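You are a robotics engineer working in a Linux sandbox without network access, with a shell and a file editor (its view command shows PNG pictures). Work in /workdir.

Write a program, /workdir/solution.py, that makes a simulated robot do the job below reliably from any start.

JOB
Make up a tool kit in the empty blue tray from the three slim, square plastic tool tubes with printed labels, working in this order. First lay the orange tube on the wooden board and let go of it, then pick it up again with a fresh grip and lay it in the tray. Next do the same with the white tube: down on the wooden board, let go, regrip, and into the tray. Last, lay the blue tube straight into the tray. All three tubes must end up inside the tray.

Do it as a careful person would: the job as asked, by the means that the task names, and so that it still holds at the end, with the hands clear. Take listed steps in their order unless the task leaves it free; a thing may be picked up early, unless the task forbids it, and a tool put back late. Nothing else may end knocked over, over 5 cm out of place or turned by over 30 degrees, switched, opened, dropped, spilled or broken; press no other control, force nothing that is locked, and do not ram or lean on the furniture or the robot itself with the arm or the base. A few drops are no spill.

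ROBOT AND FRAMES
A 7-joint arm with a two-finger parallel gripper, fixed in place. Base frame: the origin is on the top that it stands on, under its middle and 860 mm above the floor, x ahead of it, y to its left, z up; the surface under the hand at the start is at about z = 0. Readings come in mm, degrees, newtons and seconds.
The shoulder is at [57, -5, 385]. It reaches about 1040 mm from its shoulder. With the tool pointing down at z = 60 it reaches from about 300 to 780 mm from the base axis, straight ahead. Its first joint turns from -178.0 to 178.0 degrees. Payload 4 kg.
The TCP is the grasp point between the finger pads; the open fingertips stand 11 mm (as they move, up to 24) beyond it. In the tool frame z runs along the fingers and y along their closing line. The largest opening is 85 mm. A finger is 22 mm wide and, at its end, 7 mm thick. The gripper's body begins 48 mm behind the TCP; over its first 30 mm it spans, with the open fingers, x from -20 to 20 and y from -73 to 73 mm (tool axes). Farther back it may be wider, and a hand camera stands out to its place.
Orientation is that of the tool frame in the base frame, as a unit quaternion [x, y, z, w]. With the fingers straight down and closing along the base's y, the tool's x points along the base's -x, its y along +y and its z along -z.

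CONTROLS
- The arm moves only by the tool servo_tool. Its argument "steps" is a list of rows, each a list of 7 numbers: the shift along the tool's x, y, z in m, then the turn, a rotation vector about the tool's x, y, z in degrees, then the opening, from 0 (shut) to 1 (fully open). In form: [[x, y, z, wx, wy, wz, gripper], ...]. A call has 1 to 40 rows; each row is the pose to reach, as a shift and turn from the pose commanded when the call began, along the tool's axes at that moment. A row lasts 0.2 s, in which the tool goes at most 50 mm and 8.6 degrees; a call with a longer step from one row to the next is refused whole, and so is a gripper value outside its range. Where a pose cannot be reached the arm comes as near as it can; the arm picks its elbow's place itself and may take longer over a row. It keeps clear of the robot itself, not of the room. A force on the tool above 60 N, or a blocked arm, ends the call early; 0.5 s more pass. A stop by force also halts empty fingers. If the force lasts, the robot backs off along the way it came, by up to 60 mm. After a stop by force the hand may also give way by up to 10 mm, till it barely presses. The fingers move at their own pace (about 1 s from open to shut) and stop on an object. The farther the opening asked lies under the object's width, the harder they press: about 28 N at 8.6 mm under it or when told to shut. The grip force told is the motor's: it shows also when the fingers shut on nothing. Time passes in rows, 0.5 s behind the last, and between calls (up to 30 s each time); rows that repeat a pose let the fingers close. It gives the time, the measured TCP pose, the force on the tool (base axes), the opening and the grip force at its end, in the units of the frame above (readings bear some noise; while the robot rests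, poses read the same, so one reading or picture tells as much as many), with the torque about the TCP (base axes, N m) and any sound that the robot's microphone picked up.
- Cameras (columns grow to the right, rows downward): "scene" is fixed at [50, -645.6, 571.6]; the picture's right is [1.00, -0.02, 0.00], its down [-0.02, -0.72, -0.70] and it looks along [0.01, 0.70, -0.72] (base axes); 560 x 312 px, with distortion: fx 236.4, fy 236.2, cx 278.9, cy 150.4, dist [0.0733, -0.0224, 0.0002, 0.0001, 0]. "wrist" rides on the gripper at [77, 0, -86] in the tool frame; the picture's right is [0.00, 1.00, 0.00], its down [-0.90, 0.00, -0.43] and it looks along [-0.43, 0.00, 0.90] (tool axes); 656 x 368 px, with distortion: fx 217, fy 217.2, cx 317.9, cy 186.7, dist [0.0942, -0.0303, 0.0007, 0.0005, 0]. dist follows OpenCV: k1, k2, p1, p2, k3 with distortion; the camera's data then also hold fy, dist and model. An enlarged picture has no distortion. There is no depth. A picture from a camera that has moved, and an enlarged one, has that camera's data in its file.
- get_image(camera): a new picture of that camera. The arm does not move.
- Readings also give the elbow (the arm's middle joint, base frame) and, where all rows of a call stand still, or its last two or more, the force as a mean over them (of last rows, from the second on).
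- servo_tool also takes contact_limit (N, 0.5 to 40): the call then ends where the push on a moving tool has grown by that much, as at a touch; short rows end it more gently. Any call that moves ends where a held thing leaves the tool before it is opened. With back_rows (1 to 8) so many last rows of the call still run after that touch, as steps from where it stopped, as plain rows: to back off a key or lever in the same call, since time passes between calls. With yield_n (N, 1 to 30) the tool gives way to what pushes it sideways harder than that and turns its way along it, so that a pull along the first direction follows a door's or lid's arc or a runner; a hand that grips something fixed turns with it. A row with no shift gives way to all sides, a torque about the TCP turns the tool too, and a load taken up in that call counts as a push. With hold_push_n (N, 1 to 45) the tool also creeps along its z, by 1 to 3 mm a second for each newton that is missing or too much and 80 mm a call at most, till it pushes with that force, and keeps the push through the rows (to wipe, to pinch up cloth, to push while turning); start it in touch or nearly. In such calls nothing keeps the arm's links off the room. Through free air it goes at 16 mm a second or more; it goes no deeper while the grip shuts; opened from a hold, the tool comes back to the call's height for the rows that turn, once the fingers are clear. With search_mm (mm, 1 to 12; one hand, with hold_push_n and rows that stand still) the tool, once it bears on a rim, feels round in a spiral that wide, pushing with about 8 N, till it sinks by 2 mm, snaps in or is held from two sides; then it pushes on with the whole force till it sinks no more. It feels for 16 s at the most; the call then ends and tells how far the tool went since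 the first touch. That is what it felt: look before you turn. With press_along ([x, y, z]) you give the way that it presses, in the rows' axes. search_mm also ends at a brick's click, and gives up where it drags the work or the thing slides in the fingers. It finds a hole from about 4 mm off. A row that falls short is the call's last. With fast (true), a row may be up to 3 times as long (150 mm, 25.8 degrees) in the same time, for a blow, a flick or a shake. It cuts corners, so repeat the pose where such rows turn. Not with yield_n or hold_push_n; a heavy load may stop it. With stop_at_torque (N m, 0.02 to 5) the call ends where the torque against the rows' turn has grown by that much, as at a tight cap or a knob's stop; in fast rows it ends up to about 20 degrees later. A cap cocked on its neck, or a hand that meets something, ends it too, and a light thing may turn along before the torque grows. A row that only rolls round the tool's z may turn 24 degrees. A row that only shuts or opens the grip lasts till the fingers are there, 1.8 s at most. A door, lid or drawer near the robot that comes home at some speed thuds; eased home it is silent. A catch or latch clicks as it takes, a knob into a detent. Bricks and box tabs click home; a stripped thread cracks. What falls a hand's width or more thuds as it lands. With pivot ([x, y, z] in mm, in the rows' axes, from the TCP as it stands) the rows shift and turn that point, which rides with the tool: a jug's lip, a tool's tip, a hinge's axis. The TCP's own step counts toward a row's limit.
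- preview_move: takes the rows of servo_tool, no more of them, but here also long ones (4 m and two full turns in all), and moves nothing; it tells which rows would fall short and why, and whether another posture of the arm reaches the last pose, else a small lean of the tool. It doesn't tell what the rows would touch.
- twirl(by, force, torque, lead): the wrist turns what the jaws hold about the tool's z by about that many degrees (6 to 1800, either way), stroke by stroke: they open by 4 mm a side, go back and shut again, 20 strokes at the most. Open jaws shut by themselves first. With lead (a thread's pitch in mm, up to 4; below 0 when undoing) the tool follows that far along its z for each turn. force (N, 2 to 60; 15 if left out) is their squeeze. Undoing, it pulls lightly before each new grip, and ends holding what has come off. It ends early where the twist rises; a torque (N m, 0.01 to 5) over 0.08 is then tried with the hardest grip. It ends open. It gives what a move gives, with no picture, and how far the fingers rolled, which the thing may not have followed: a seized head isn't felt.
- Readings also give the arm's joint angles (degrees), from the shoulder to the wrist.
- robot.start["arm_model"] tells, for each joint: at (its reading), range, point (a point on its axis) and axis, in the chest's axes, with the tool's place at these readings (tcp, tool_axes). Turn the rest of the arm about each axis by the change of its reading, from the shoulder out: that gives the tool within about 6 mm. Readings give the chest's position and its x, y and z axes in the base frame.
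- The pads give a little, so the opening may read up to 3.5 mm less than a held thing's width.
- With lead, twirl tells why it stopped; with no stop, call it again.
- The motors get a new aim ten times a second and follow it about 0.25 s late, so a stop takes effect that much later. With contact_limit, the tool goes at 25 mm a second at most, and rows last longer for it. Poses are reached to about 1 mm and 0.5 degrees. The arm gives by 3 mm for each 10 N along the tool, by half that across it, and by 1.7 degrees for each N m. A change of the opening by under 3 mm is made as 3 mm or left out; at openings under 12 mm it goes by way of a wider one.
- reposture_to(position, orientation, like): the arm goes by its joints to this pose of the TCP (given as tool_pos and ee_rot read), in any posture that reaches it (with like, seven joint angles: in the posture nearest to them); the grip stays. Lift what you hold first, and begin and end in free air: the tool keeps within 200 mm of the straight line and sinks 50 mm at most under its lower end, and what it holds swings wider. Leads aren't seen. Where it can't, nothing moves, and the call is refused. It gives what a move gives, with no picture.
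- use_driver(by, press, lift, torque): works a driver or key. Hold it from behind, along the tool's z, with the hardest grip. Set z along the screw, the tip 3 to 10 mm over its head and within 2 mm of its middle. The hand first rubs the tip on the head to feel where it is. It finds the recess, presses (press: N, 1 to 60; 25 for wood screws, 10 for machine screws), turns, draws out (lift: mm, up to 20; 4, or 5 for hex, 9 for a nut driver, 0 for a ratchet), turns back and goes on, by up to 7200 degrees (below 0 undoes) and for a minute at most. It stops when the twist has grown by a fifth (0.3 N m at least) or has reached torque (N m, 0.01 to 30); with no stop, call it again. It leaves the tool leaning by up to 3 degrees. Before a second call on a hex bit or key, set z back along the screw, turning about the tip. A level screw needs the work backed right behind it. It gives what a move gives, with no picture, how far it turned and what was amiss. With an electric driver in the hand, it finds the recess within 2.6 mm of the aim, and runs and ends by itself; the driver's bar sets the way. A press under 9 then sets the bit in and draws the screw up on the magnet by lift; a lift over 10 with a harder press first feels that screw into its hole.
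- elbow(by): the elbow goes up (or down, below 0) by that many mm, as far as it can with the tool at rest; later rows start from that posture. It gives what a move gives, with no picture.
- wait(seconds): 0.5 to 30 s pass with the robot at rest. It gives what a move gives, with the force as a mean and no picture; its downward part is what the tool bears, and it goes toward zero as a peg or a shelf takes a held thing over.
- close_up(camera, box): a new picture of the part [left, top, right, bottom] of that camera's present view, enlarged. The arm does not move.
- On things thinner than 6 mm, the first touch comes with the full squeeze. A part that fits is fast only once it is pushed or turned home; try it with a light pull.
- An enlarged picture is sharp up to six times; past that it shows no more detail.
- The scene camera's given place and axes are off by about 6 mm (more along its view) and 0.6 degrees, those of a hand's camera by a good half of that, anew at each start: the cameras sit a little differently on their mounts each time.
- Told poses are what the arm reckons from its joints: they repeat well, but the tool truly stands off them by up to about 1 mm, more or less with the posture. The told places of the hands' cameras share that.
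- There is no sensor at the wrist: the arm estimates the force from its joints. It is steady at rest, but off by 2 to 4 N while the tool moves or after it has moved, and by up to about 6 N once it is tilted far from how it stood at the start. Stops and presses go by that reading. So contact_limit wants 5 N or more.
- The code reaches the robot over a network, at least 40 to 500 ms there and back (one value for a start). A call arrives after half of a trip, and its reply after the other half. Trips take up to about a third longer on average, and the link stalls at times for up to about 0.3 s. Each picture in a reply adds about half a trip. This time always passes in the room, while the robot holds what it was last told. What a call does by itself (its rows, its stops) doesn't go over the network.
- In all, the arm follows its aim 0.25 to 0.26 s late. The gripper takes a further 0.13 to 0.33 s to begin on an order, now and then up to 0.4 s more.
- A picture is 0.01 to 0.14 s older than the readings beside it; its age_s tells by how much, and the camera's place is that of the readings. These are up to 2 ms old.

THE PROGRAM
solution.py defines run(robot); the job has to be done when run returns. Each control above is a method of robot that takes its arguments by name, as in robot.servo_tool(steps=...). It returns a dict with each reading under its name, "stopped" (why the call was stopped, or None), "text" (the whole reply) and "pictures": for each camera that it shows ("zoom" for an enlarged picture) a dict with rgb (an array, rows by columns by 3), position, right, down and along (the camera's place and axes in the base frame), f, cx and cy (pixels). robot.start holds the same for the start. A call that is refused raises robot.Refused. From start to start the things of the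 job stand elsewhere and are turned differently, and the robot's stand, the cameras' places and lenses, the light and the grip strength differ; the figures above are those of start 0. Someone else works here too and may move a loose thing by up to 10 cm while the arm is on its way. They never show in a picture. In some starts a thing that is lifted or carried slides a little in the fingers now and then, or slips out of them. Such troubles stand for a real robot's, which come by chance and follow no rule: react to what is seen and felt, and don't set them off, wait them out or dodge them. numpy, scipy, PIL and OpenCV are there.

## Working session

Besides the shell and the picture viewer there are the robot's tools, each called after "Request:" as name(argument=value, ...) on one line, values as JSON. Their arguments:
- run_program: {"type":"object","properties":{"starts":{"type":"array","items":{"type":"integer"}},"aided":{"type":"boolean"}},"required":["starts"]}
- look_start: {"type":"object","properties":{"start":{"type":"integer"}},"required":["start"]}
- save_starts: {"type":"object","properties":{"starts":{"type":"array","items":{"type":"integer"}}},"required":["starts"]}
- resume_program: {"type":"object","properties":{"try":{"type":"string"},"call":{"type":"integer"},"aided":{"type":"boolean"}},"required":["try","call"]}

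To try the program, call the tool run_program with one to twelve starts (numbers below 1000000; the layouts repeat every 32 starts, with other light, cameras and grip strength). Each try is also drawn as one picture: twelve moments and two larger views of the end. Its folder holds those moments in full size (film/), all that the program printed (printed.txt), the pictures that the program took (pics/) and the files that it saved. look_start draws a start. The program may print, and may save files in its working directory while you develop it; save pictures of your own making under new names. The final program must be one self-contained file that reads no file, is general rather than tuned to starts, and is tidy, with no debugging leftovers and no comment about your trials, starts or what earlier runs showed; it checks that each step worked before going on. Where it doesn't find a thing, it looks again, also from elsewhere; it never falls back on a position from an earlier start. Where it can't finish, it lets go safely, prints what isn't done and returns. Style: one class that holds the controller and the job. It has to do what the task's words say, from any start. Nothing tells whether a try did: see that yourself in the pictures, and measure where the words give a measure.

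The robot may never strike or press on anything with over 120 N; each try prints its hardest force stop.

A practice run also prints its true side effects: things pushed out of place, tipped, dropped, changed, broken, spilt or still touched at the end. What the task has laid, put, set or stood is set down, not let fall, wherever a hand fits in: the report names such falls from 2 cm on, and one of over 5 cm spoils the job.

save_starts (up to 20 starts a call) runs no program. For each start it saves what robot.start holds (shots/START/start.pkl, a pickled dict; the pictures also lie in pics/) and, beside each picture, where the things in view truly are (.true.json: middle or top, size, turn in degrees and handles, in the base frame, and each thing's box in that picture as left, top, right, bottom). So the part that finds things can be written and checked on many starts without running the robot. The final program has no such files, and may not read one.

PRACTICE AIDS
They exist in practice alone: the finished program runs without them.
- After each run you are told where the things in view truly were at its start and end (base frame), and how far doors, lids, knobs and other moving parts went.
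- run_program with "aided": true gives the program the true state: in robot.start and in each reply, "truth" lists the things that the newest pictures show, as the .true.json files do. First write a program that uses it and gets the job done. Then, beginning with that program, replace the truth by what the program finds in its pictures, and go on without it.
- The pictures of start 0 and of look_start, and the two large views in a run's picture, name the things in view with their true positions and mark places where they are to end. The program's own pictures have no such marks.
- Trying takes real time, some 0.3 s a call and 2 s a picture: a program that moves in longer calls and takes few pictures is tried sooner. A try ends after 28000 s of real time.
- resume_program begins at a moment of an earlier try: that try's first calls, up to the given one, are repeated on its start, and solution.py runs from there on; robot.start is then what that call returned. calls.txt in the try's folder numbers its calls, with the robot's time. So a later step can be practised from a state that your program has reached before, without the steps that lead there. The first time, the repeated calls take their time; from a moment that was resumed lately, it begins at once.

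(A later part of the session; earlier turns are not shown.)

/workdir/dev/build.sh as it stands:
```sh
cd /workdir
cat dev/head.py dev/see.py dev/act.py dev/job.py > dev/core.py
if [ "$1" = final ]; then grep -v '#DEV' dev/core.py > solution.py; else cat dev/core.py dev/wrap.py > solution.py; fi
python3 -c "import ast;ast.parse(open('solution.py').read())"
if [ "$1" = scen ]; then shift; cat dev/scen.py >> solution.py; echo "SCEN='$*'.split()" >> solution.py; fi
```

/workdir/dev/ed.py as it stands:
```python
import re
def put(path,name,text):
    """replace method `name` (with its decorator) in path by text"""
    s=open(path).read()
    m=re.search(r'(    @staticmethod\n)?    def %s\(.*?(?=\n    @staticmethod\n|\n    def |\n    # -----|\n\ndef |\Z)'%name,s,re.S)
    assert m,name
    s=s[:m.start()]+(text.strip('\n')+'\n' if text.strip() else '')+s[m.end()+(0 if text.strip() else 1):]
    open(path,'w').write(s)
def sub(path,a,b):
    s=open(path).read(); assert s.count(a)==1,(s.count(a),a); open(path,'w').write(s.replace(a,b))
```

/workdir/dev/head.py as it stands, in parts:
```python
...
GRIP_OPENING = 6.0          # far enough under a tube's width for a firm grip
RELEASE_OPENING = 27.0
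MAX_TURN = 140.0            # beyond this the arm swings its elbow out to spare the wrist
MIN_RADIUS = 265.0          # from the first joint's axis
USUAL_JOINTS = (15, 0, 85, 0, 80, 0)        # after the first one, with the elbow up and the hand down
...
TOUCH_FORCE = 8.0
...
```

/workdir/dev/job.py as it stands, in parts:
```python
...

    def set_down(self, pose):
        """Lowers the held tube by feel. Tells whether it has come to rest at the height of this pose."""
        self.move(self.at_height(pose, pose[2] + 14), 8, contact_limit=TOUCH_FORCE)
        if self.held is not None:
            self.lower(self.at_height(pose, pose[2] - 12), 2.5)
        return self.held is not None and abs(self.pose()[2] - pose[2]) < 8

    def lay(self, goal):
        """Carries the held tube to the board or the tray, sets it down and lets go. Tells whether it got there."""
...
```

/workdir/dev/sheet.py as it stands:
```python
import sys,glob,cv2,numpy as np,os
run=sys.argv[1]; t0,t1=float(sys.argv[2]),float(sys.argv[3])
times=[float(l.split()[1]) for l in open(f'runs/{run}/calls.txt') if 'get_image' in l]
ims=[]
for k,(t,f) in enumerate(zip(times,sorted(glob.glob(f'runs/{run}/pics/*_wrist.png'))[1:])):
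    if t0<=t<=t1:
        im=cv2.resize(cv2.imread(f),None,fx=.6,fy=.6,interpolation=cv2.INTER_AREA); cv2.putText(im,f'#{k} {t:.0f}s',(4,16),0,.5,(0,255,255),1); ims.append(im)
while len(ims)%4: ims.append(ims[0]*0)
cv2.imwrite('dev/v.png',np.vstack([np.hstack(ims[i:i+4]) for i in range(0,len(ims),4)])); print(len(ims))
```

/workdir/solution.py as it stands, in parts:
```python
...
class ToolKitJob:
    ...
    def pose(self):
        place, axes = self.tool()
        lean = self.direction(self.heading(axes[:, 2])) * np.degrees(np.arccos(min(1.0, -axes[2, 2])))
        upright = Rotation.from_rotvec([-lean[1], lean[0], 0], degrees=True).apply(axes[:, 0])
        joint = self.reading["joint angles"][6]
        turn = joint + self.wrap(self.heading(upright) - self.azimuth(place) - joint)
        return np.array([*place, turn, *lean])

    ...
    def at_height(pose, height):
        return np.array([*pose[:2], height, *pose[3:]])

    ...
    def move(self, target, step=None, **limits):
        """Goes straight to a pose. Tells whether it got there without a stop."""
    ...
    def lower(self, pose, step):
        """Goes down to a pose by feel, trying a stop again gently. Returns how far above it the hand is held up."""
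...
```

Request:
run_program(starts=[140,141,142,143,144,145,146,147,148,149,150,151])

```text
start 140: the program ran to its end; ended at 261 s after 125 calls; force stops 0; side effects: none; picture: runs/025_start140/film.png
truly, at the start (base frame, mm): tool tube middle [435.0, 366.0, 9.0], turned 89.0 degrees; wooden board top [400.0, 8.0, 30.0], turned 0.0 degrees; blue parts tray top [654.0, 337.0, 4.0], turned -14.0 degrees; tool tube middle [380.0, -254.0, 9.0], turned -161.0 degrees; tool tube middle [528.0, -173.0, 9.0], turned 169.0 degrees; anodised end cover middle [510.0, 8.0, 41.0], turned 12.0 degrees; wooden board middle [400.0, 8.0, 15.0], turned 3.0 degrees; steel flange middle [300.0, 38.0, 46.0], turned 0.0 degrees
truly, at the end (base frame, mm): tool tube middle [667.0, 290.0, 13.0], turned 75.0 degrees; wooden board top [400.0, 8.0, 30.0], turned 0.0 degrees; blue parts tray top [654.0, 337.0, 4.0], turned -14.0 degrees; tool tube middle [619.0, 301.0, 13.0], turned -90.0 degrees; tool tube middle [647.0, 389.0, 13.0], turned -90.0 degrees; parts tray middle [654.0, 337.0, 18.0], turned -14.0 degrees; lid middle [320.0, 400.0, 284.0], turned 50.0 degrees; water bottle middle [320.0, 400.0, 144.0], turned 50.0 degrees; anodised end cover middle [510.0, 8.0, 41.0], turned 12.0 degrees; lid middle [325.0, 495.0, 284.0], turned 150.0 degrees; water bottle middle [325.0, 495.0, 144.0], turned 150.0 degrees; lid middle [230.0, 380.0, 284.0], turned 0.0 degrees; water bottle middle [230.0, 380.0, 144.0], turned 0.0 degrees; wooden board middle [400.0, 8.0, 15.0], turned 3.0 degrees
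truly, parts that move: workbench end cabinet second drawer slides from 0 (shut) to 410 (open) mm: 0 at the start, 0 to 0 on the way, 0 at the end; workbench end cabinet third drawer slides from 0 (shut) to 410 (open) mm: 0 at the start, 0 to 0 on the way, 0 at the end
The fingers have missed the orange tube.
The orange, the white and the blue tube lie in the tray.

start 141: the program ran to its end; ended at 208 s after 114 calls; force stops 0; side effects: none; picture: runs/025_start141/film.png
truly, at the start (base frame, mm): tool tube middle [427.0, 300.0, 9.0], turned 90.0 degrees; wooden board top [367.0, 50.0, 30.0], turned 0.0 degrees; blue parts tray top [625.0, 337.0, 4.0], turned 76.0 degrees; tool tube middle [376.0, -288.0, 9.0], turned -100.0 degrees; tool tube middle [512.0, -171.0, 9.0], turned -168.0 degrees; anodised end cover middle [477.0, 50.0, 41.0], turned 12.0 degrees; wooden board middle [367.0, 50.0, 15.0], turned 3.0 degrees; steel flange middle [267.0, 80.0, 46.0], turned 0.0 degrees
truly, at the end (base frame, mm): tool tube middle [675.0, 350.0, 13.0], turned -15.0 degrees; wooden board top [367.0, 50.0, 30.0], turned 0.0 degrees; blue parts tray top [625.0, 337.0, 4.0], turned 76.0 degrees; tool tube middle [579.0, 331.0, 13.0], turned 1.0 degrees; tool tube middle [663.0, 304.0, 13.0], turned -180.0 degrees; parts tray middle [625.0, 337.0, 18.0], turned 76.0 degrees; lid middle [320.0, 400.0, 284.0], turned 50.0 degrees; water bottle middle [320.0, 400.0, 144.0], turned 50.0 degrees; lid middle [325.0, 495.0, 284.0], turned 150.0 degrees; water bottle middle [325.0, 495.0, 144.0], turned 150.0 degrees; anodised end cover middle [477.0, 50.0, 41.0], turned 12.0 degrees; lid middle [230.0, 380.0, 284.0], turned 0.0 degrees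; water bottle middle [230.0, 380.0, 144.0], turned 0.0 degrees; lid middle [230.0, 475.0, 284.0], turned 100.0 degrees; water bottle middle [230.0, 475.0, 144.0], turned 100.0 degrees; wooden board middle [367.0, 50.0, 15.0], turned 3.0 degrees
truly, parts that move: spray bottle trigger turns from 0 (shut) to 20 (open) degrees: -0 at the start, -0 to -0 on the way, -0 at the end
The orange, the white and the blue tube lie in the tray.

start 142: the program ran to its end; ended at 209 s after 113 calls; force stops 0; side effects: none; picture: runs/025_start142/film.png
truly, at the start (base frame, mm): tool tube middle [613.0, 238.0, 9.0], turned -96.0 degrees; wooden board top [400.0, -41.0, 30.0], turned 0.0 degrees; blue parts tray top [568.0, 433.0, 4.0], turned -116.0 degrees; tool tube middle [359.0, -303.0, 9.0], turned -89.0 degrees; tool tube middle [632.0, -252.0, 9.0], turned 31.0 degrees; lid middle [320.0, 400.0, 284.0], turned 50.0 degrees; lid middle [230.0, 380.0, 284.0], turned 0.0 degrees; lid middle [230.0, 475.0, 284.0], turned 100.0 degrees; lid middle [325.0, 495.0, 284.0], turned 150.0 degrees; water bottle middle [320.0, 400.0, 144.0], turned 50.0 degrees; water bottle middle [230.0, 380.0, 144.0], turned 0.0 degrees; water bottle middle [230.0, 475.0, 144.0], turned 100.0 degrees; water bottle middle [325.0, 495.0, 144.0], turned 150.0 degrees; aluminium block middle [70.0, 350.0, 20.0], turned 95.0 degrees; water bottle middle [-30.0, 450.0, 144.0], turned -160.0 degrees; parts tray middle [568.0, 433.0, 18.0], turned -116.0 degrees
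truly, at the end (base frame, mm): tool tube middle [556.0, 467.0, 13.0], turned -26.0 degrees; wooden board top [400.0, -41.0, 30.0], turned 0.0 degrees; blue parts tray top [568.0, 433.0, 4.0], turned -116.0 degrees; tool tube middle [602.0, 396.0, 13.0], turned -41.0 degrees; tool tube middle [517.0, 433.0, 13.0], turned 139.0 degrees; parts tray middle [568.0, 433.0, 18.0], turned -116.0 degrees; lid middle [320.0, 400.0, 284.0], turned 50.0 degrees; lid middle [325.0, 495.0, 284.0], turned 150.0 degrees; water bottle middle [320.0, 400.0, 144.0], turned 50.0 degrees; water bottle middle [325.0, 495.0, 144.0], turned 150.0 degrees; lid middle [230.0, 380.0, 284.0], turned 0.0 degrees; lid middle [230.0, 475.0, 284.0], turned 100.0 degrees; water bottle middle [230.0, 380.0, 144.0], turned 0.0 degrees; water bottle middle [230.0, 475.0, 144.0], turned 100.0 degrees
truly, parts that move: workbench end cabinet second drawer slides from 0 (shut) to 410 (open) mm: 0 at the start, 0 to 0 on the way, 0 at the end; workbench end cabinet third drawer slides from 0 (shut) to 410 (open) mm: 0 at the start, 0 to 0 on the way, 0 at the end
The orange, the white and the blue tube lie in the tray.

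start 143: the program ran to its end; ended at 277 s after 128 calls; force stops 0; side effects: none; picture: runs/025_start143/film.png
truly, at the start (base frame, mm): tool tube middle [430.0, 290.0, 9.0], turned -36.0 degrees; wooden board top [350.0, -9.0, 30.0], turned 0.0 degrees; blue parts tray top [594.0, 374.0, 4.0], turned -13.0 degrees; tool tube middle [324.0, -297.0, 9.0], turned -109.0 degrees; tool tube middle [478.0, -243.0, 9.0], turned -59.0 degrees; anodised end cover middle [460.0, -9.0, 41.0], turned 12.0 degrees; wooden board middle [350.0, -9.0, 15.0], turned 3.0 degrees; steel flange middle [250.0, 21.0, 46.0], turned 0.0 degrees
truly, at the end (base frame, mm): tool tube middle [627.0, 413.0, 13.0], turned 77.0 degrees; wooden board top [350.0, -9.0, 30.0], turned 0.0 degrees; blue parts tray top [594.0, 375.0, 4.0], turned -13.0 degrees; tool tube middle [581.0, 426.0, 13.0], turned 62.0 degrees; tool tube middle [578.0, 334.0, 13.0], turned 78.0 degrees; parts tray middle [594.0, 375.0, 18.0], turned -13.0 degrees; lid middle [270.0, 400.0, 284.0], turned 50.0 degrees; water bottle middle [270.0, 400.0, 144.0], turned 50.0 degrees; lid middle [275.0, 495.0, 284.0], turned 150.0 degrees; water bottle middle [275.0, 495.0, 144.0], turned 150.0 degrees; lid middle [180.0, 380.0, 284.0], turned 0.0 degrees; anodised end cover middle [460.0, -9.0, 41.0], turned 12.0 degrees; water bottle middle [180.0, 380.0, 144.0], turned 0.0 degrees; lid middle [180.0, 475.0, 284.0], turned 100.0 degrees; water bottle middle [180.0, 475.0, 144.0], turned 100.0 degrees
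The white tube has slipped out of the fingers.
The orange, the white and the blue tube lie in the tray.

start 144: the program ran to its end; ended at 338 s after 193 calls; force stops 0; side effects: none; picture: runs/025_start144/film.png
truly, at the start (base frame, mm): tool tube middle [460.0, 436.0, 9.0], turned 76.0 degrees; wooden board top [400.0, 12.0, 30.0], turned 0.0 degrees; blue parts tray top [634.0, 368.0, 4.0], turned -34.0 degrees; tool tube middle [353.0, -275.0, 9.0], turned 6.0 degrees; tool tube middle [661.0, -232.0, 9.0], turned 156.0 degrees; anodised end cover middle [510.0, 12.0, 41.0], turned 12.0 degrees; wooden board middle [400.0, 12.0, 15.0], turned 3.0 degrees; steel flange middle [300.0, 42.0, 46.0], turned 0.0 degrees; workbench end cabinet top drawer middle [430.0, -91.0, -162.0], slid to 0.0 (shut 0.0, open 410.0)
truly, at the end (base frame, mm): tool tube middle [672.0, 379.0, 13.0], turned 56.0 degrees; wooden board top [400.0, 12.0, 30.0], turned 0.0 degrees; blue parts tray top [634.0, 368.0, 4.0], turned -34.0 degrees; tool tube middle [640.0, 419.0, 13.0], turned -139.0 degrees; tool tube middle [596.0, 340.0, 13.0], turned -138.0 degrees; parts tray middle [634.0, 368.0, 18.0], turned -34.0 degrees; lid middle [320.0, 400.0, 284.0], turned 50.0 degrees; water bottle middle [320.0, 400.0, 144.0], turned 50.0 degrees; lid middle [325.0, 495.0, 284.0], turned 150.0 degrees; water bottle middle [325.0, 495.0, 144.0], turned 150.0 degrees; lid middle [230.0, 380.0, 284.0], turned 0.0 degrees; anodised end cover middle [510.0, 12.0, 41.0], turned 12.0 degrees; water bottle middle [230.0, 380.0, 144.0], turned 0.0 degrees; lid middle [230.0, 475.0, 284.0], turned 100.0 degrees; water bottle middle [230.0, 475.0, 144.0],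 turned 100.0 degrees; wooden board middle [400.0, 12.0, 15.0], turned 3.0 degrees
truly, parts that move: workbench end cabinet top drawer slides from 0 (shut) to 410 (open) mm: 0 at the start, 0 to 0 on the way, 0 at the end; spray bottle trigger turns from 0 (shut) to 20 (open) degrees: -0 at the start, -0 to -0 on the way, -0 at the end; workbench end cabinet second drawer slides from 0 (shut) to 410 (open) mm: 0 at the start, 0 to 0 on the way, 0 at the end; workbench end cabinet third drawer slides from 0 (shut) to 410 (open) mm: 0 at the start, 0 to 0 on the way, 0 at the end
The orange tube has slipped out of the fingers.
The white tube has slipped out of the fingers.
The white tube has slipped out of the fingers.
The white tube has slipped out of the fingers.
The white tube has slipped out of the fingers.
The orange, the white and the blue tube lie in the tray.

start 145: the program ran to its end; ended at 297 s after 145 calls; force stops 0; side effects: none; picture: runs/025_start145/film.png
truly, at the start (base frame, mm): tool tube middle [371.0, 217.0, 9.0], turned 18.0 degrees; wooden board top [350.0, -10.0, 30.0], turned 0.0 degrees; blue parts tray top [545.0, 394.0, 4.0], turned -89.0 degrees; tool tube middle [318.0, -296.0, 9.0], turned 165.0 degrees; tool tube middle [483.0, -255.0, 9.0], turned -18.0 degrees; anodised end cover middle [460.0, -10.0, 41.0], turned 12.0 degrees; wooden board middle [350.0, -10.0, 15.0], turned 3.0 degrees; steel flange middle [250.0, 20.0, 46.0], turned 0.0 degrees
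truly, at the end (base frame, mm): tool tube middle [590.0, 419.0, 13.0], turned 1.0 degrees; wooden board top [350.0, -10.0, 30.0], turned 0.0 degrees; blue parts tray top [545.0, 394.0, 4.0], turned -89.0 degrees; tool tube middle [592.0, 372.0, 13.0], turned -163.0 degrees; tool tube middle [503.0, 377.0, 13.0], turned 16.0 degrees; parts tray middle [545.0, 394.0, 18.0], turned -89.0 degrees; lid middle [270.0, 400.0, 284.0], turned 50.0 degrees; water bottle middle [270.0, 400.0, 144.0], turned 50.0 degrees; lid middle [275.0, 495.0, 284.0], turned 150.0 degrees; water bottle middle [275.0, 495.0, 144.0], turned 150.0 degrees; lid middle [180.0, 380.0, 284.0], turned 0.0 degrees; water bottle middle [180.0, 380.0, 144.0], turned 0.0 degrees; water bottle middle [180.0, 475.0, 144.0], turned 100.0 degrees; anodised end cover middle [460.0, -10.0, 41.0], turned 12.0 degrees
The orange tube has slipped out of the fingers.
The blue tube has slipped out of the fingers.
The orange, the white and the blue tube lie in the tray.

start 146: the program ran to its end; ended at 269 s after 133 calls; force stops 0; side effects: none; picture: runs/025_start146/film.png
truly, at the start (base frame, mm): tool tube middle [558.0, 206.0, 9.0], turned -8.0 degrees; wooden board top [400.0, 12.0, 30.0], turned 0.0 degrees; blue parts tray top [619.0, 382.0, 4.0], turned -163.0 degrees; tool tube middle [358.0, -294.0, 9.0], turned -40.0 degrees; tool tube middle [711.0, -178.0, 9.0], turned -82.0 degrees; anodised end cover middle [510.0, 12.0, 41.0], turned 12.0 degrees; wooden board middle [400.0, 12.0, 15.0], turned 3.0 degrees; steel flange middle [300.0, 42.0, 46.0], turned 0.0 degrees
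truly, at the end (base frame, mm): tool tube middle [656.0, 346.0, 13.0], turned -73.0 degrees; wooden board top [400.0, 12.0, 30.0], turned 0.0 degrees; blue parts tray top [619.0, 382.0, 4.0], turned -163.0 degrees; tool tube middle [589.0, 419.0, 13.0], turned 122.0 degrees; tool tube middle [608.0, 332.0, 13.0], turned -58.0 degrees; parts tray middle [619.0, 382.0, 18.0], turned -163.0 degrees; lid middle [320.0, 400.0, 284.0], turned 50.0 degrees; water bottle middle [320.0, 400.0, 144.0], turned 50.0 degrees; lid middle [325.0, 495.0, 284.0], turned 150.0 degrees; water bottle middle [325.0, 495.0, 144.0], turned 150.0 degrees; anodised end cover middle [510.0, 12.0, 41.0], turned 12.0 degrees; lid middle [230.0, 380.0, 284.0], turned 0.0 degrees; water bottle middle [230.0, 380.0, 144.0], turned 0.0 degrees; water bottle middle [230.0, 475.0, 144.0], turned 100.0 degrees
The orange tube has slipped out of the fingers.
The orange, the white and the blue tube lie in the tray.

start 147: the program ran to its end; ended at 336 s after 185 calls; force stops 0; side effects: none; picture: runs/025_start147/film.png
truly, at the start (base frame, mm): tool tube middle [422.0, 300.0, 9.0], turned 90.0 degrees; wooden board top [362.0, 50.0, 30.0], turned 0.0 degrees; blue parts tray top [598.0, 410.0, 4.0], turned 40.0 degrees; tool tube middle [391.0, -284.0, 9.0], turned 59.0 degrees; tool tube middle [506.0, -173.0, 9.0], turned -179.0 degrees; anodised end cover middle [472.0, 50.0, 41.0], turned 12.0 degrees; wooden board middle [362.0, 50.0, 15.0], turned 3.0 degrees; steel flange middle [262.0, 80.0, 46.0], turned 0.0 degrees; lid middle [320.0, 400.0, 284.0], turned 50.0 degrees
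truly, at the end (base frame, mm): tool tube middle [593.0, 457.0, 13.0], turned -50.0 degrees; wooden board top [362.0, 50.0, 30.0], turned 0.0 degrees; blue parts tray top [598.0, 410.0, 4.0], turned 40.0 degrees; tool tube middle [615.0, 363.0, 13.0], turned 115.0 degrees; tool tube middle [550.0, 428.0, 13.0], turned -65.0 degrees; lid middle [320.0, 400.0, 284.0], turned 50.0 degrees; water bottle middle [320.0, 400.0, 144.0], turned 50.0 degrees; lid middle [325.0, 495.0, 284.0], turned 150.0 degrees; water bottle middle [325.0, 495.0, 144.0], turned 150.0 degrees; parts tray middle [598.0, 410.0, 18.0], turned 40.0 degrees; water bottle middle [230.0, 380.0, 144.0], turned 0.0 degrees; water bottle middle [230.0, 475.0, 144.0], turned 100.0 degrees; anodised end cover middle [472.0, 50.0, 41.0], turned 12.0 degrees; wooden board middle [362.0, 50.0, 15.0], turned 3.0 degrees; steel flange middle [262.0, 80.0, 46.0], turned 0.0 degrees
truly, parts that move: spray bottle trigger turns from 0 (shut) to 20 (open) degrees: -0 at the start, -0 to -0 on the way, -0 at the end; workbench end cabinet second drawer slides from 0 (shut) to 410 (open) mm: 0 at the start, 0 to 0 on the way, 0 at the end; workbench end cabinet third drawer slides from 0 (shut) to 410 (open) mm: 0 at the start, 0 to 0 on the way, 0 at the end
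The fingers have missed the orange tube.
The orange tube does not come to rest there.
The orange tube has slipped out of the fingers.
The orange, the white and the blue tube lie in the tray.

start 148: the program ran to its end; ended at 223 s after 122 calls; force stops 0; side effects: none; picture: runs/025_start148/film.png
truly, at the start (base frame, mm): tool tube middle [467.0, 243.0, 9.0], turned -88.0 degrees; wooden board top [400.0, -45.0, 30.0], turned 0.0 degrees; blue parts tray top [637.0, 395.0, 4.0], turned -175.0 degrees; tool tube middle [400.0, -285.0, 9.0], turned 0.0 degrees; tool tube middle [518.0, -286.0, 9.0], turned -106.0 degrees; anodised end cover middle [510.0, -45.0, 41.0], turned 12.0 degrees; wooden board middle [400.0, -45.0, 15.0], turned 3.0 degrees; steel flange middle [300.0, -15.0, 46.0], turned 0.0 degrees
truly, at the end (base frame, mm): tool tube middle [663.0, 370.0, 13.0], turned -84.0 degrees; wooden board top [400.0, -45.0, 30.0], turned 0.0 degrees; blue parts tray top [637.0, 395.0, 4.0], turned -175.0 degrees; tool tube middle [616.0, 350.0, 13.0], turned 111.0 degrees; tool tube middle [609.0, 450.0, 13.0], turned 111.0 degrees; parts tray middle [637.0, 395.0, 18.0], turned -175.0 degrees; lid middle [320.0, 400.0, 284.0], turned 50.0 degrees; lid middle [325.0, 495.0, 284.0], turned 150.0 degrees; water bottle middle [320.0, 400.0, 144.0], turned 50.0 degrees; water bottle middle [325.0, 495.0, 144.0], turned 150.0 degrees; lid middle [230.0, 475.0, 284.0], turned 100.0 degrees; lid middle [230.0, 380.0, 284.0], turned 0.0 degrees; water bottle middle [230.0, 475.0, 144.0], turned 100.0 degrees; water bottle middle [230.0, 380.0, 144.0], turned 0.0 degrees
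The orange, the white and the blue tube lie in the tray.

start 149: the program ran to its end; ended at 213 s after 112 calls; force stops 0; side effects: none; picture: runs/025_start149/film.png
truly, at the start (base frame, mm): tool tube middle [529.0, 313.0, 9.0], turned -98.0 degrees; wooden board top [400.0, -10.0, 30.0], turned 0.0 degrees; blue parts tray top [630.0, 310.0, 4.0], turned 0.0 degrees; tool tube middle [327.0, -276.0, 9.0], turned 100.0 degrees; tool tube middle [670.0, -296.0, 9.0], turned -42.0 degrees; anodised end cover middle [510.0, -10.0, 41.0], turned 12.0 degrees; wooden board middle [400.0, -10.0, 15.0], turned 3.0 degrees; steel flange middle [300.0, 20.0, 46.0], turned 0.0 degrees; parts tray middle [630.0, 310.0, 18.0], turned 0.0 degrees
truly, at the end (base frame, mm): tool tube middle [607.0, 283.0, 13.0], turned -90.0 degrees; wooden board top [400.0, -10.0, 30.0], turned 0.0 degrees; blue parts tray top [630.0, 310.0, 4.0], turned 0.0 degrees; tool tube middle [655.0, 264.0, 13.0], turned -105.0 degrees; tool tube middle [649.0, 357.0, 13.0], turned 75.0 degrees; parts tray middle [630.0, 310.0, 18.0], turned 0.0 degrees; water bottle middle [320.0, 400.0, 144.0], turned 50.0 degrees; anodised end cover middle [510.0, -10.0, 41.0], turned 12.0 degrees; water bottle middle [325.0, 495.0, 144.0], turned 150.0 degrees; wooden board middle [400.0, -10.0, 15.0], turned 3.0 degrees; water bottle middle [230.0, 380.0, 144.0], turned 0.0 degrees
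truly, parts that move: workbench end cabinet second drawer slides from 0 (shut) to 410 (open) mm: 0 at the start, 0 to 0 on the way, 0 at the end; workbench end cabinet third drawer slides from 0 (shut) to 410 (open) mm: 0 at the start, 0 to 0 on the way, 0 at the end
The orange, the white and the blue tube lie in the tray.

start 150: the program ran to its end; ended at 235 s after 129 calls; force stops 0; side effects: none; picture: runs/025_start150/film.png
truly, at the start (base frame, mm): tool tube middle [439.0, 167.0, 9.0], turned 178.0 degrees; wooden board top [400.0, -26.0, 30.0], turned 0.0 degrees; blue parts tray top [626.0, 408.0, 4.0], turned -91.0 degrees; tool tube middle [327.0, -284.0, 9.0], turned 132.0 degrees; tool tube middle [667.0, -275.0, 9.0], turned 124.0 degrees; anodised end cover middle [510.0, -26.0, 41.0], turned 12.0 degrees; wooden board middle [400.0, -26.0, 15.0], turned 3.0 degrees; steel flange middle [300.0, 4.0, 46.0], turned 0.0 degrees
truly, at the end (base frame, mm): tool tube middle [583.0, 434.0, 13.0], turned 179.0 degrees; wooden board top [400.0, -26.0, 30.0], turned 0.0 degrees; blue parts tray top [626.0, 408.0, 4.0], turned -91.0 degrees; tool tube middle [580.0, 385.0, 13.0], turned 164.0 degrees; tool tube middle [671.0, 389.0, 13.0], turned 164.0 degrees; parts tray middle [626.0, 408.0, 18.0], turned -91.0 degrees; lid middle [320.0, 400.0, 284.0], turned 50.0 degrees; lid middle [325.0, 495.0, 284.0], turned 150.0 degrees; water bottle middle [320.0, 400.0, 144.0], turned 50.0 degrees; water bottle middle [325.0, 495.0, 144.0], turned 150.0 degrees; lid middle [230.0, 380.0, 284.0], turned 0.0 degrees; water bottle middle [230.0, 380.0, 144.0], turned 0.0 degrees; water bottle middle [230.0, 475.0, 144.0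], turned 100.0 degrees
truly, parts that move: workbench end cabinet third drawer slides from 0 (shut) to 410 (open) mm: 0 at the start, 0 to 0 on the way, 0 at the end
The blue tube has slipped out of the fingers.
The orange, the white and the blue tube lie in the tray.

start 151: the program ran to its end; ended at 301 s after 129 calls; force stops 0; side effects: none; picture: runs/025_start151/film.png
truly, at the start (base frame, mm): tool tube middle [470.0, 401.0, 9.0], turned -95.0 degrees; wooden board top [400.0, 94.0, 30.0], turned 0.0 degrees; blue parts tray top [581.0, 402.0, 4.0], turned -6.0 degrees; tool tube middle [329.0, -264.0, 9.0], turned -36.0 degrees; tool tube middle [520.0, -143.0, 9.0], turned -101.0 degrees; anodised end cover middle [510.0, 94.0, 41.0], turned 12.0 degrees; wooden board middle [400.0, 94.0, 15.0], turned 3.0 degrees; steel flange middle [300.0, 124.0, 46.0], turned 0.0 degrees
truly, at the end (base frame, mm): tool tube middle [604.0, 378.0, 13.0], turned -96.0 degrees; wooden board top [400.0, 94.0, 30.0], turned 0.0 degrees; blue parts tray top [581.0, 402.0, 4.0], turned -6.0 degrees; tool tube middle [551.0, 364.0, 13.0], turned 99.0 degrees; tool tube middle [568.0, 451.0, 13.0], turned 99.0 degrees; parts tray middle [581.0, 402.0, 18.0], turned -6.0 degrees; lid middle [320.0, 400.0, 284.0], turned 50.0 degrees; lid middle [325.0, 495.0, 284.0], turned 150.0 degrees; water bottle middle [320.0, 400.0, 144.0], turned 50.0 degrees; water bottle middle [325.0, 495.0, 144.0], turned 150.0 degrees; lid middle [230.0, 380.0, 284.0], turned 0.0 degrees; water bottle middle [230.0, 475.0, 144.0], turned 100.0 degrees; water bottle middle [230.0, 380.0, 144.0], turned 0.0 degrees; anodised end cover middle [510.0,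 94.0, 41.0], turned 12.0 degrees; wooden board middle [400.0, 94.0, 15.0], turned 3.0 degrees; steel flange middle [300.0, 124.0, 46.0], turned 0.0 degrees
truly, parts that move: spray bottle trigger turns from 0 (shut) to 20 (open) degrees: -0 at the start, -0 to -0 on the way, -0 at the end
The fingers have missed the white tube.
The orange, the white and the blue tube lie in the tray.
```

```bash
cd /workdir && sed -i 's/fx=.6,fy=.6/fx=.46,fy=.46/; s/%4/%6/; s/i+4/i+6/; s/len(ims),4)/len(ims),6)/' dev/sheet.py && python3 dev/sheet.py 025_start144 40 300 && cp dev/v.png dev/v1.png && python3 dev/sheet.py 025_start147 35 215
```

```text
36
18
```

View /workdir/dev/v1.png

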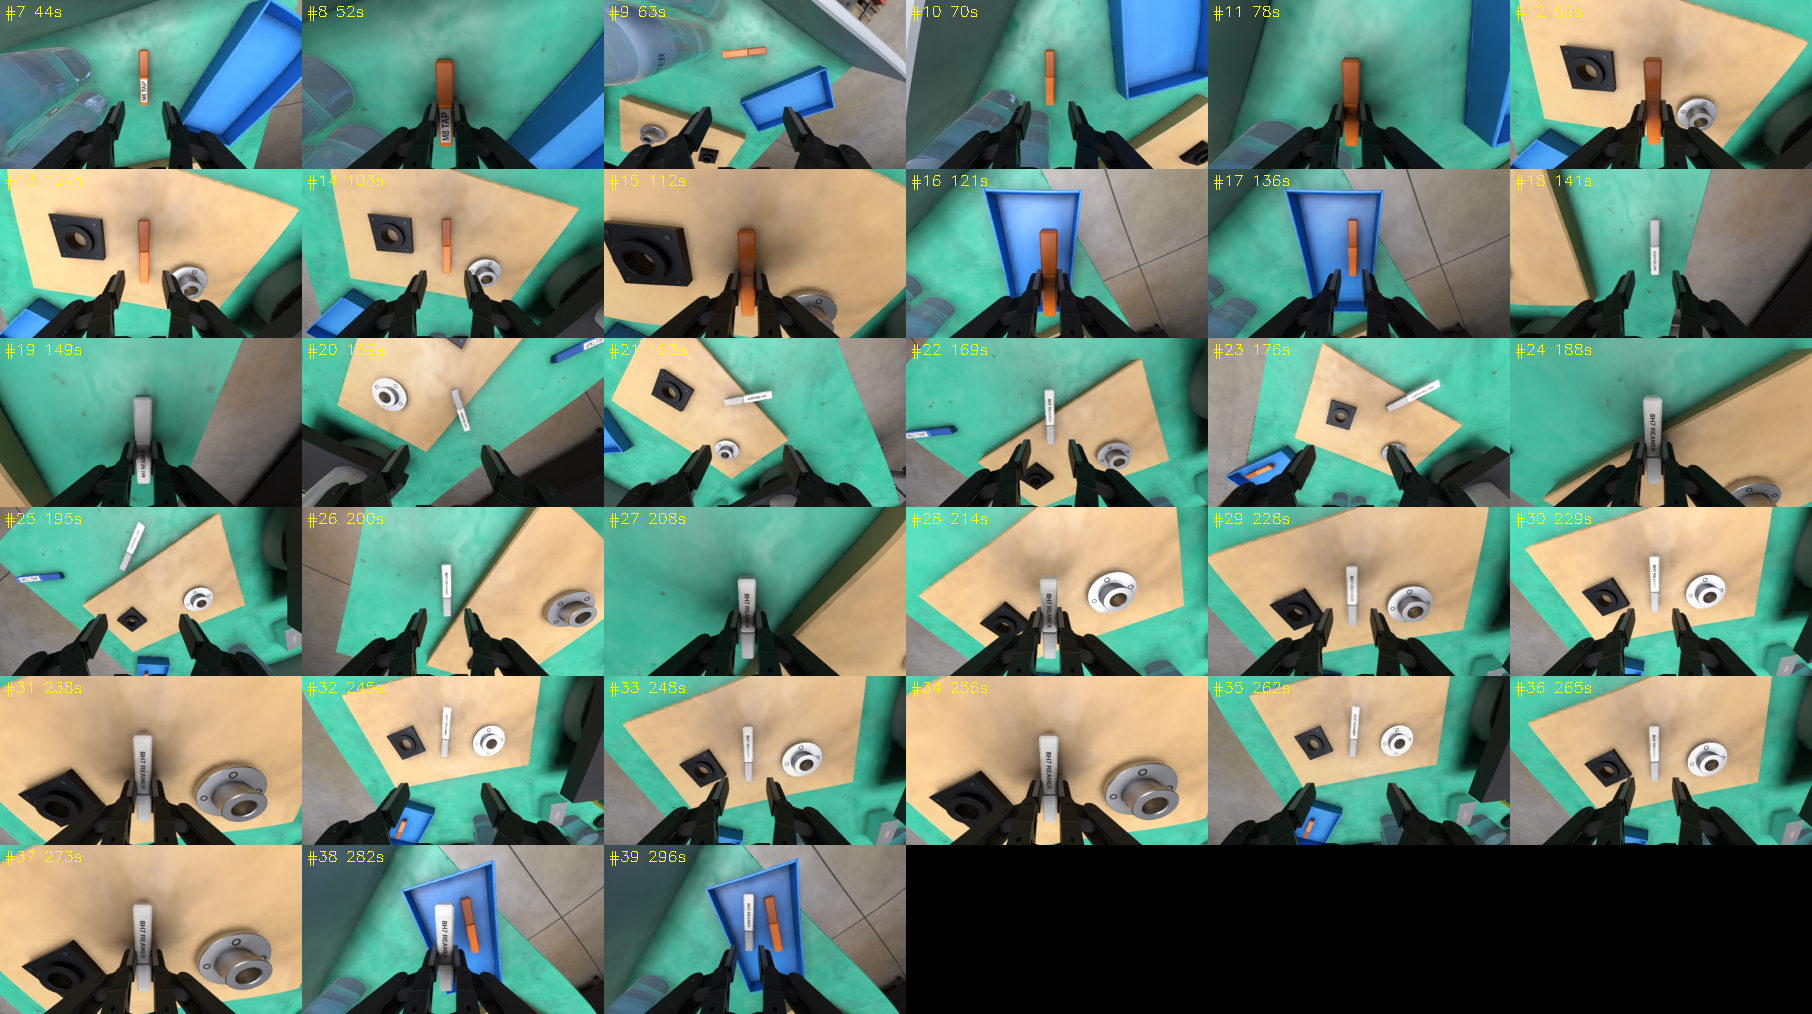

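View /workdir/dev/v.png

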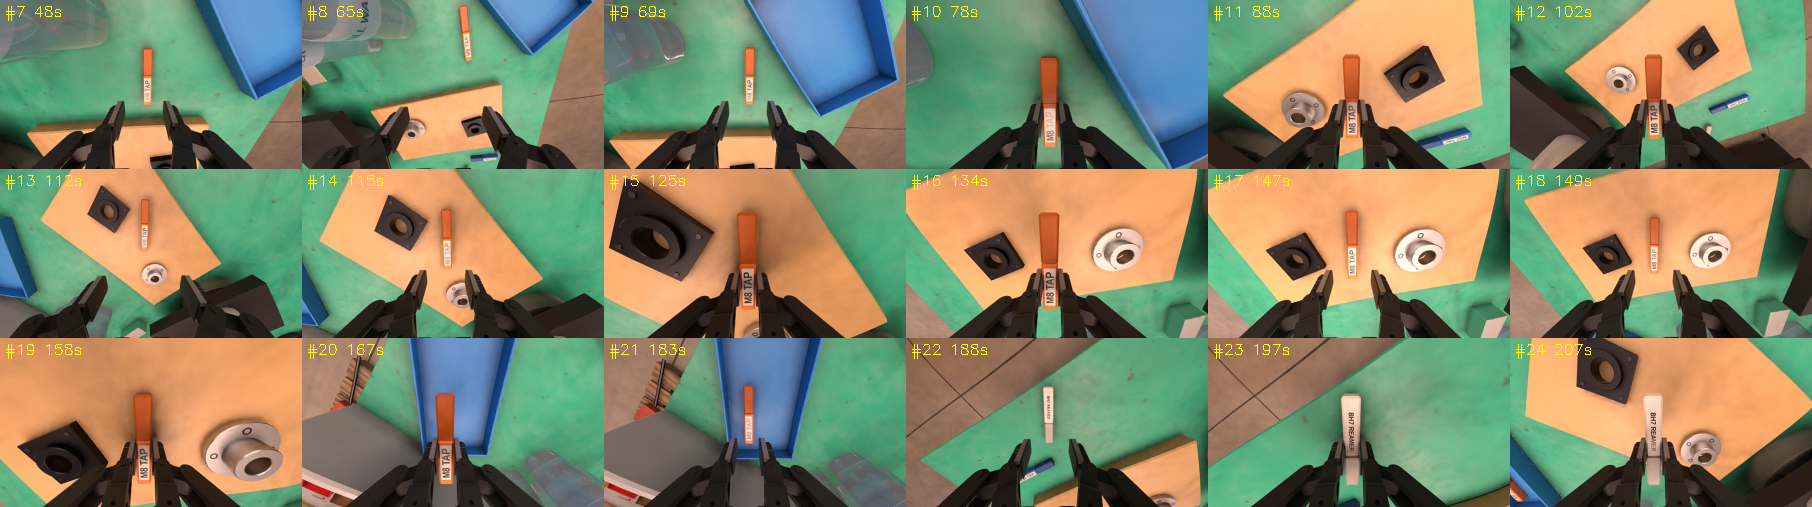

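```bash
cd /workdir && awk '$2>77 && $2<150 {printf "%s %s %s; ",$1,$2,substr($4,1,5)}' runs/025_start147/calls.txt; echo; ls runs/025_start147/film; grep -h -A7 'choose_board_place' runs/019_start1{13,15}/log.txt | grep ' move ' | grep -v -- '-> True now' | cut -c1-190 | head -8; echo; cat runs/019_*/log.txt runs/020_*/log.txt | grep ' move ' | grep -- '-> False' | grep -v SLIP | python3 -c "
import sys,re
n=0;far=[]
for l in sys.stdin:
    a=re.findall(r'\[\[?([-\d. ]+)\]',l)
    t=float(a[0].split()[2]); z=float(a[1].split()[2]); n+=1
    held='inhand' in l
    if z-t>(15 if held else 3): far.append(l[:200].rstrip())
print(n,len(far)); print('\n'.join(far[:14]))"
```

```text
41 77.7 servo; 42 77.8 get_i; 43 79.3 servo; 44 81.5 servo; 45 84.1 servo; 46 86.4 servo; 47 87.5 servo; 48 87.6 get_i; 49 89.2 servo; 50 92.2 servo; 51 93.8 servo; 52 95.2 servo; 53 97.1 servo; 54 99.2 servo; 55 100.4 servo; 56 101.5 servo; 57 101.7 get_i; 58 106.4 servo; 59 108.1 servo; 60 110.0 servo; 61 111.1 servo; 62 112.2 servo; 63 112.3 get_i; 64 113.9 servo; 65 115.1 servo; 66 115.3 get_i; 67 116.9 servo; 68 117.9 servo; 69 122.7 servo; 70 124.6 servo; 71 124.8 get_i; 72 126.2 servo; 73 128.1 servo; 74 130.7 servo; 75 132.9 servo; 76 134.0 servo; 77 134.2 get_i; 78 135.7 servo; 79 138.8 servo; 80 141.4 servo; 81 142.8 servo; 82 144.9 servo; 83 147.0 servo; 84 147.1 get_i; 85 148.7 servo; 86 148.9 get_i; 
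00_0s.png
01_22s.png
02_48s.png
03_76s.png
04_94s.png
05_112s.png
06_139s.png
07_166s.png
08_198s.png
09_251s.png
10_295s.png
11_336s.png
  65.7 move [[376. -51.  46. -33.   0.   0.],2.50] -> False now [376.6 -50.8  57.4 -32.9  -0.1  -0.1] F[-0.9, -2.5, 0.6] open 18.0 g20 in row 10: the force on the tool chan inhand [ 2.6 -0.8
  67.1 move [[376. -51.  46. -33.   0.   0.],2.50] -> False now [376.7 -51.   57.3 -33.2   0.1  -0. ] F[-0.9, -1.6, 0.4] open 18.0 g20 in row 4: the force on the tool chang inhand [ 2.3 -0.8
 131.3 move [[376. -51.  45. -33.  -0.   0.],2.50] -> False now [376.4 -51.6  57.2 -32.7  -0.2   0.1] F[-2.1, -2.1, -0.4] open 18.0 g19 in row 9: the force on the tool chang inhand [ 2.9 -0.
 132.7 move [[376. -51.  45. -33.  -0.   0.],2.50] -> False now [376.5 -51.6  57.2 -32.7  -0.2   0.1] F[-1.1, -1.7, -1.1] open 18.0 g20 in row 4: the force on the tool chang inhand [ 2.9 -0.
  66.7 move [[375.  68.  45.  51.  -0.  -0.],2.50] -> False now [375.3  67.6  57.2  51.4   0.2  -0.1] F[-0.3, -1.2, -1.0] open 18.0 g35 in row 10: the force on the tool chan inhand [ 1.6 -0.
  68.1 move [[375.  68.  45.  51.  -0.  -0.],2.50] -> False now [375.6  67.6  57.1  51.1   0.2  -0. ] F[-0.7, -1.3, 2.1] open 18.0 g35 in row 4: the force on the tool chang inhand [ 1.4 -0.3
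 134.4 move [[375.  68.  45.  96.   0.  -0.],2.50] -> False now [376.   68.1  56.7  95.9   0.1   0.2] F[-0.6, 0.0, -0.2] open 18.0 g35 in row 10: the force on the tool chan inhand [ 1.8  0.5
 135.8 move [[375.  68.  45.  96.   0.  -0.],2.50] -> False now [375.5  67.9  56.7  95.7   0.1   0.2] F[0.4, 1.1, -0.9] open 18.0 g35 in row 4: the force on the tool chang inhand [ 2.1  0.1 

152 8
 209.4 move [[ 400. -286.   27.   40.    0.    0.],10] -> False now [ 399.1 -285.    38.8   40.4   -0.     0.1] F[2.6, -1.5, 2.8] open 47.9 g0 in row 11: the force on the tool chan
 211.1 move [[ 400. -286.   27.   40.    0.    0.],2.50] -> False now [ 399.7 -286.    39.1   40.4    0.     0. ] F[-0.1, -0.1, 2.7] open 47.6 g0 in row 4: the force on the tool chang
  92.1 move [[622. 309.  19.  48.   0.   0.],2.50] -> False now [623.4 309.   35.6  47.9   0.2   0.3] F[0.7, -0.4, 0.9] open 18.0 g39 in row 9: the force on the tool chang inhand [ 0.   0.5 22.6] tilt
  93.6 move [[622. 309.  19.  48.   0.   0.],2.50] -> False now [623.6 309.4  35.6  47.9  -0.1   0.1] F[-0.2, 0.9, 1.6] open 18.0 g39 in row 5: the force on the tool chang inhand [-0.3  0.5 22.6] tilt
 213.7 move [[597. 390.  19.  56.  -0.   0.],2.50] -> False now [598.  390.   34.8  55.2   0.1  -0.4] F[0.2, -0.1, 0.2] open 18.0 g39 in row 9: the force on the tool chang inhand [ 0.2 -0.  21.8] tilt
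 215.2 move [[597. 390.  19.  56.  -0.   0.],2.50] -> False now [597.8 389.7  34.8  55.2   0.1  -0.1] F[0.8, 0.2, 0.2] open 18.0 g38 in row 4: the force on the tool chang inhand [-0.7  0.2 21.8] tilt
 295.3 move [[602. 393.  19.  42.   0.   0.],2.50] -> False now [602.8 393.5  34.1  41.7  -0.1   0.7] F[1.7, -0.1, 0.0] open 17.9 g44 in row 10: the force on the tool chan inhand [ 1.5  0.9 21.1] tilt
 297.0 move [[602. 393.  19.  42.   0.   0.],2.50] -> False now [602.6 393.5  34.2  41.7  -0.1   0.5] F[1.2, -2.3, 0.7] open 17.9 g44 in row 5: the force on the tool chang inhand [ 1.4  0.1 21.2] tilt
```

```bash
cd /workdir && python3 - <<'E'
import glob,cv2,numpy as np
fs=sorted(glob.glob('runs/025_start147/pics/*_wrist.png'))[1:]
ims=[cv2.resize(cv2.imread(fs[k])[100:340,240:400],None,fx=2,fy=2,interpolation=cv2.INTER_CUBIC) for k in(10,11,12,15,16)]
f=cv2.imread('runs/025_start147/film/04_94s.png'); print(f.shape)
f=cv2.resize(f,None,fx=480/f.shape[0],fy=480/f.shape[0])[:,:420]
cv2.imwrite('dev/v.png',np.hstack(ims[:3]+[f]))
E
```

```text
(400, 640, 3)
```

View /workdir/dev/v.png

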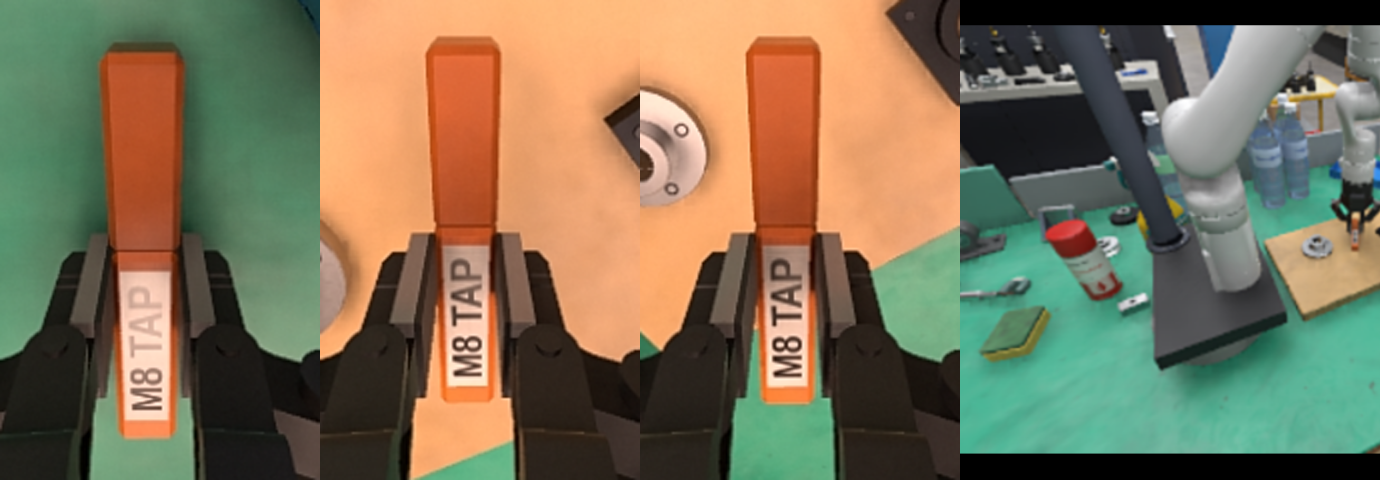

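```bash
cd /workdir && python3 - <<'E'
import sys; sys.path.insert(0,'dev')
from ed import *
put('dev/job.py','set_down','''
    def set_down(self, pose):
        """Lowers the held tube by feel. Tells whether it has come to rest on the surface under this pose."""
        self.move(self.at_height(pose, pose[2] + MAX_SLIDE), 8, contact_limit=TOUCH_FORCE)
        if self.held is not None:
            self.lower(self.at_height(pose, pose[2] - 12), 2.5)
        return self.held is not None and -8 < self.pose()[2] - pose[2] < MAX_SLIDE
''')
sub('dev/head.py','RELEASE_OPENING = 27.0\n','RELEASE_OPENING = 27.0\nMAX_SLIDE = 15.0            # of a tube toward the fingertips, before it leaves them\n')
E
sh dev/build.sh final && cp solution.py dev/final_v3.py && md5sum solution.py && awk 'length>120' solution.py
```

```text
db06214b2332e45b826d6a89f0ec552d  solution.py
```

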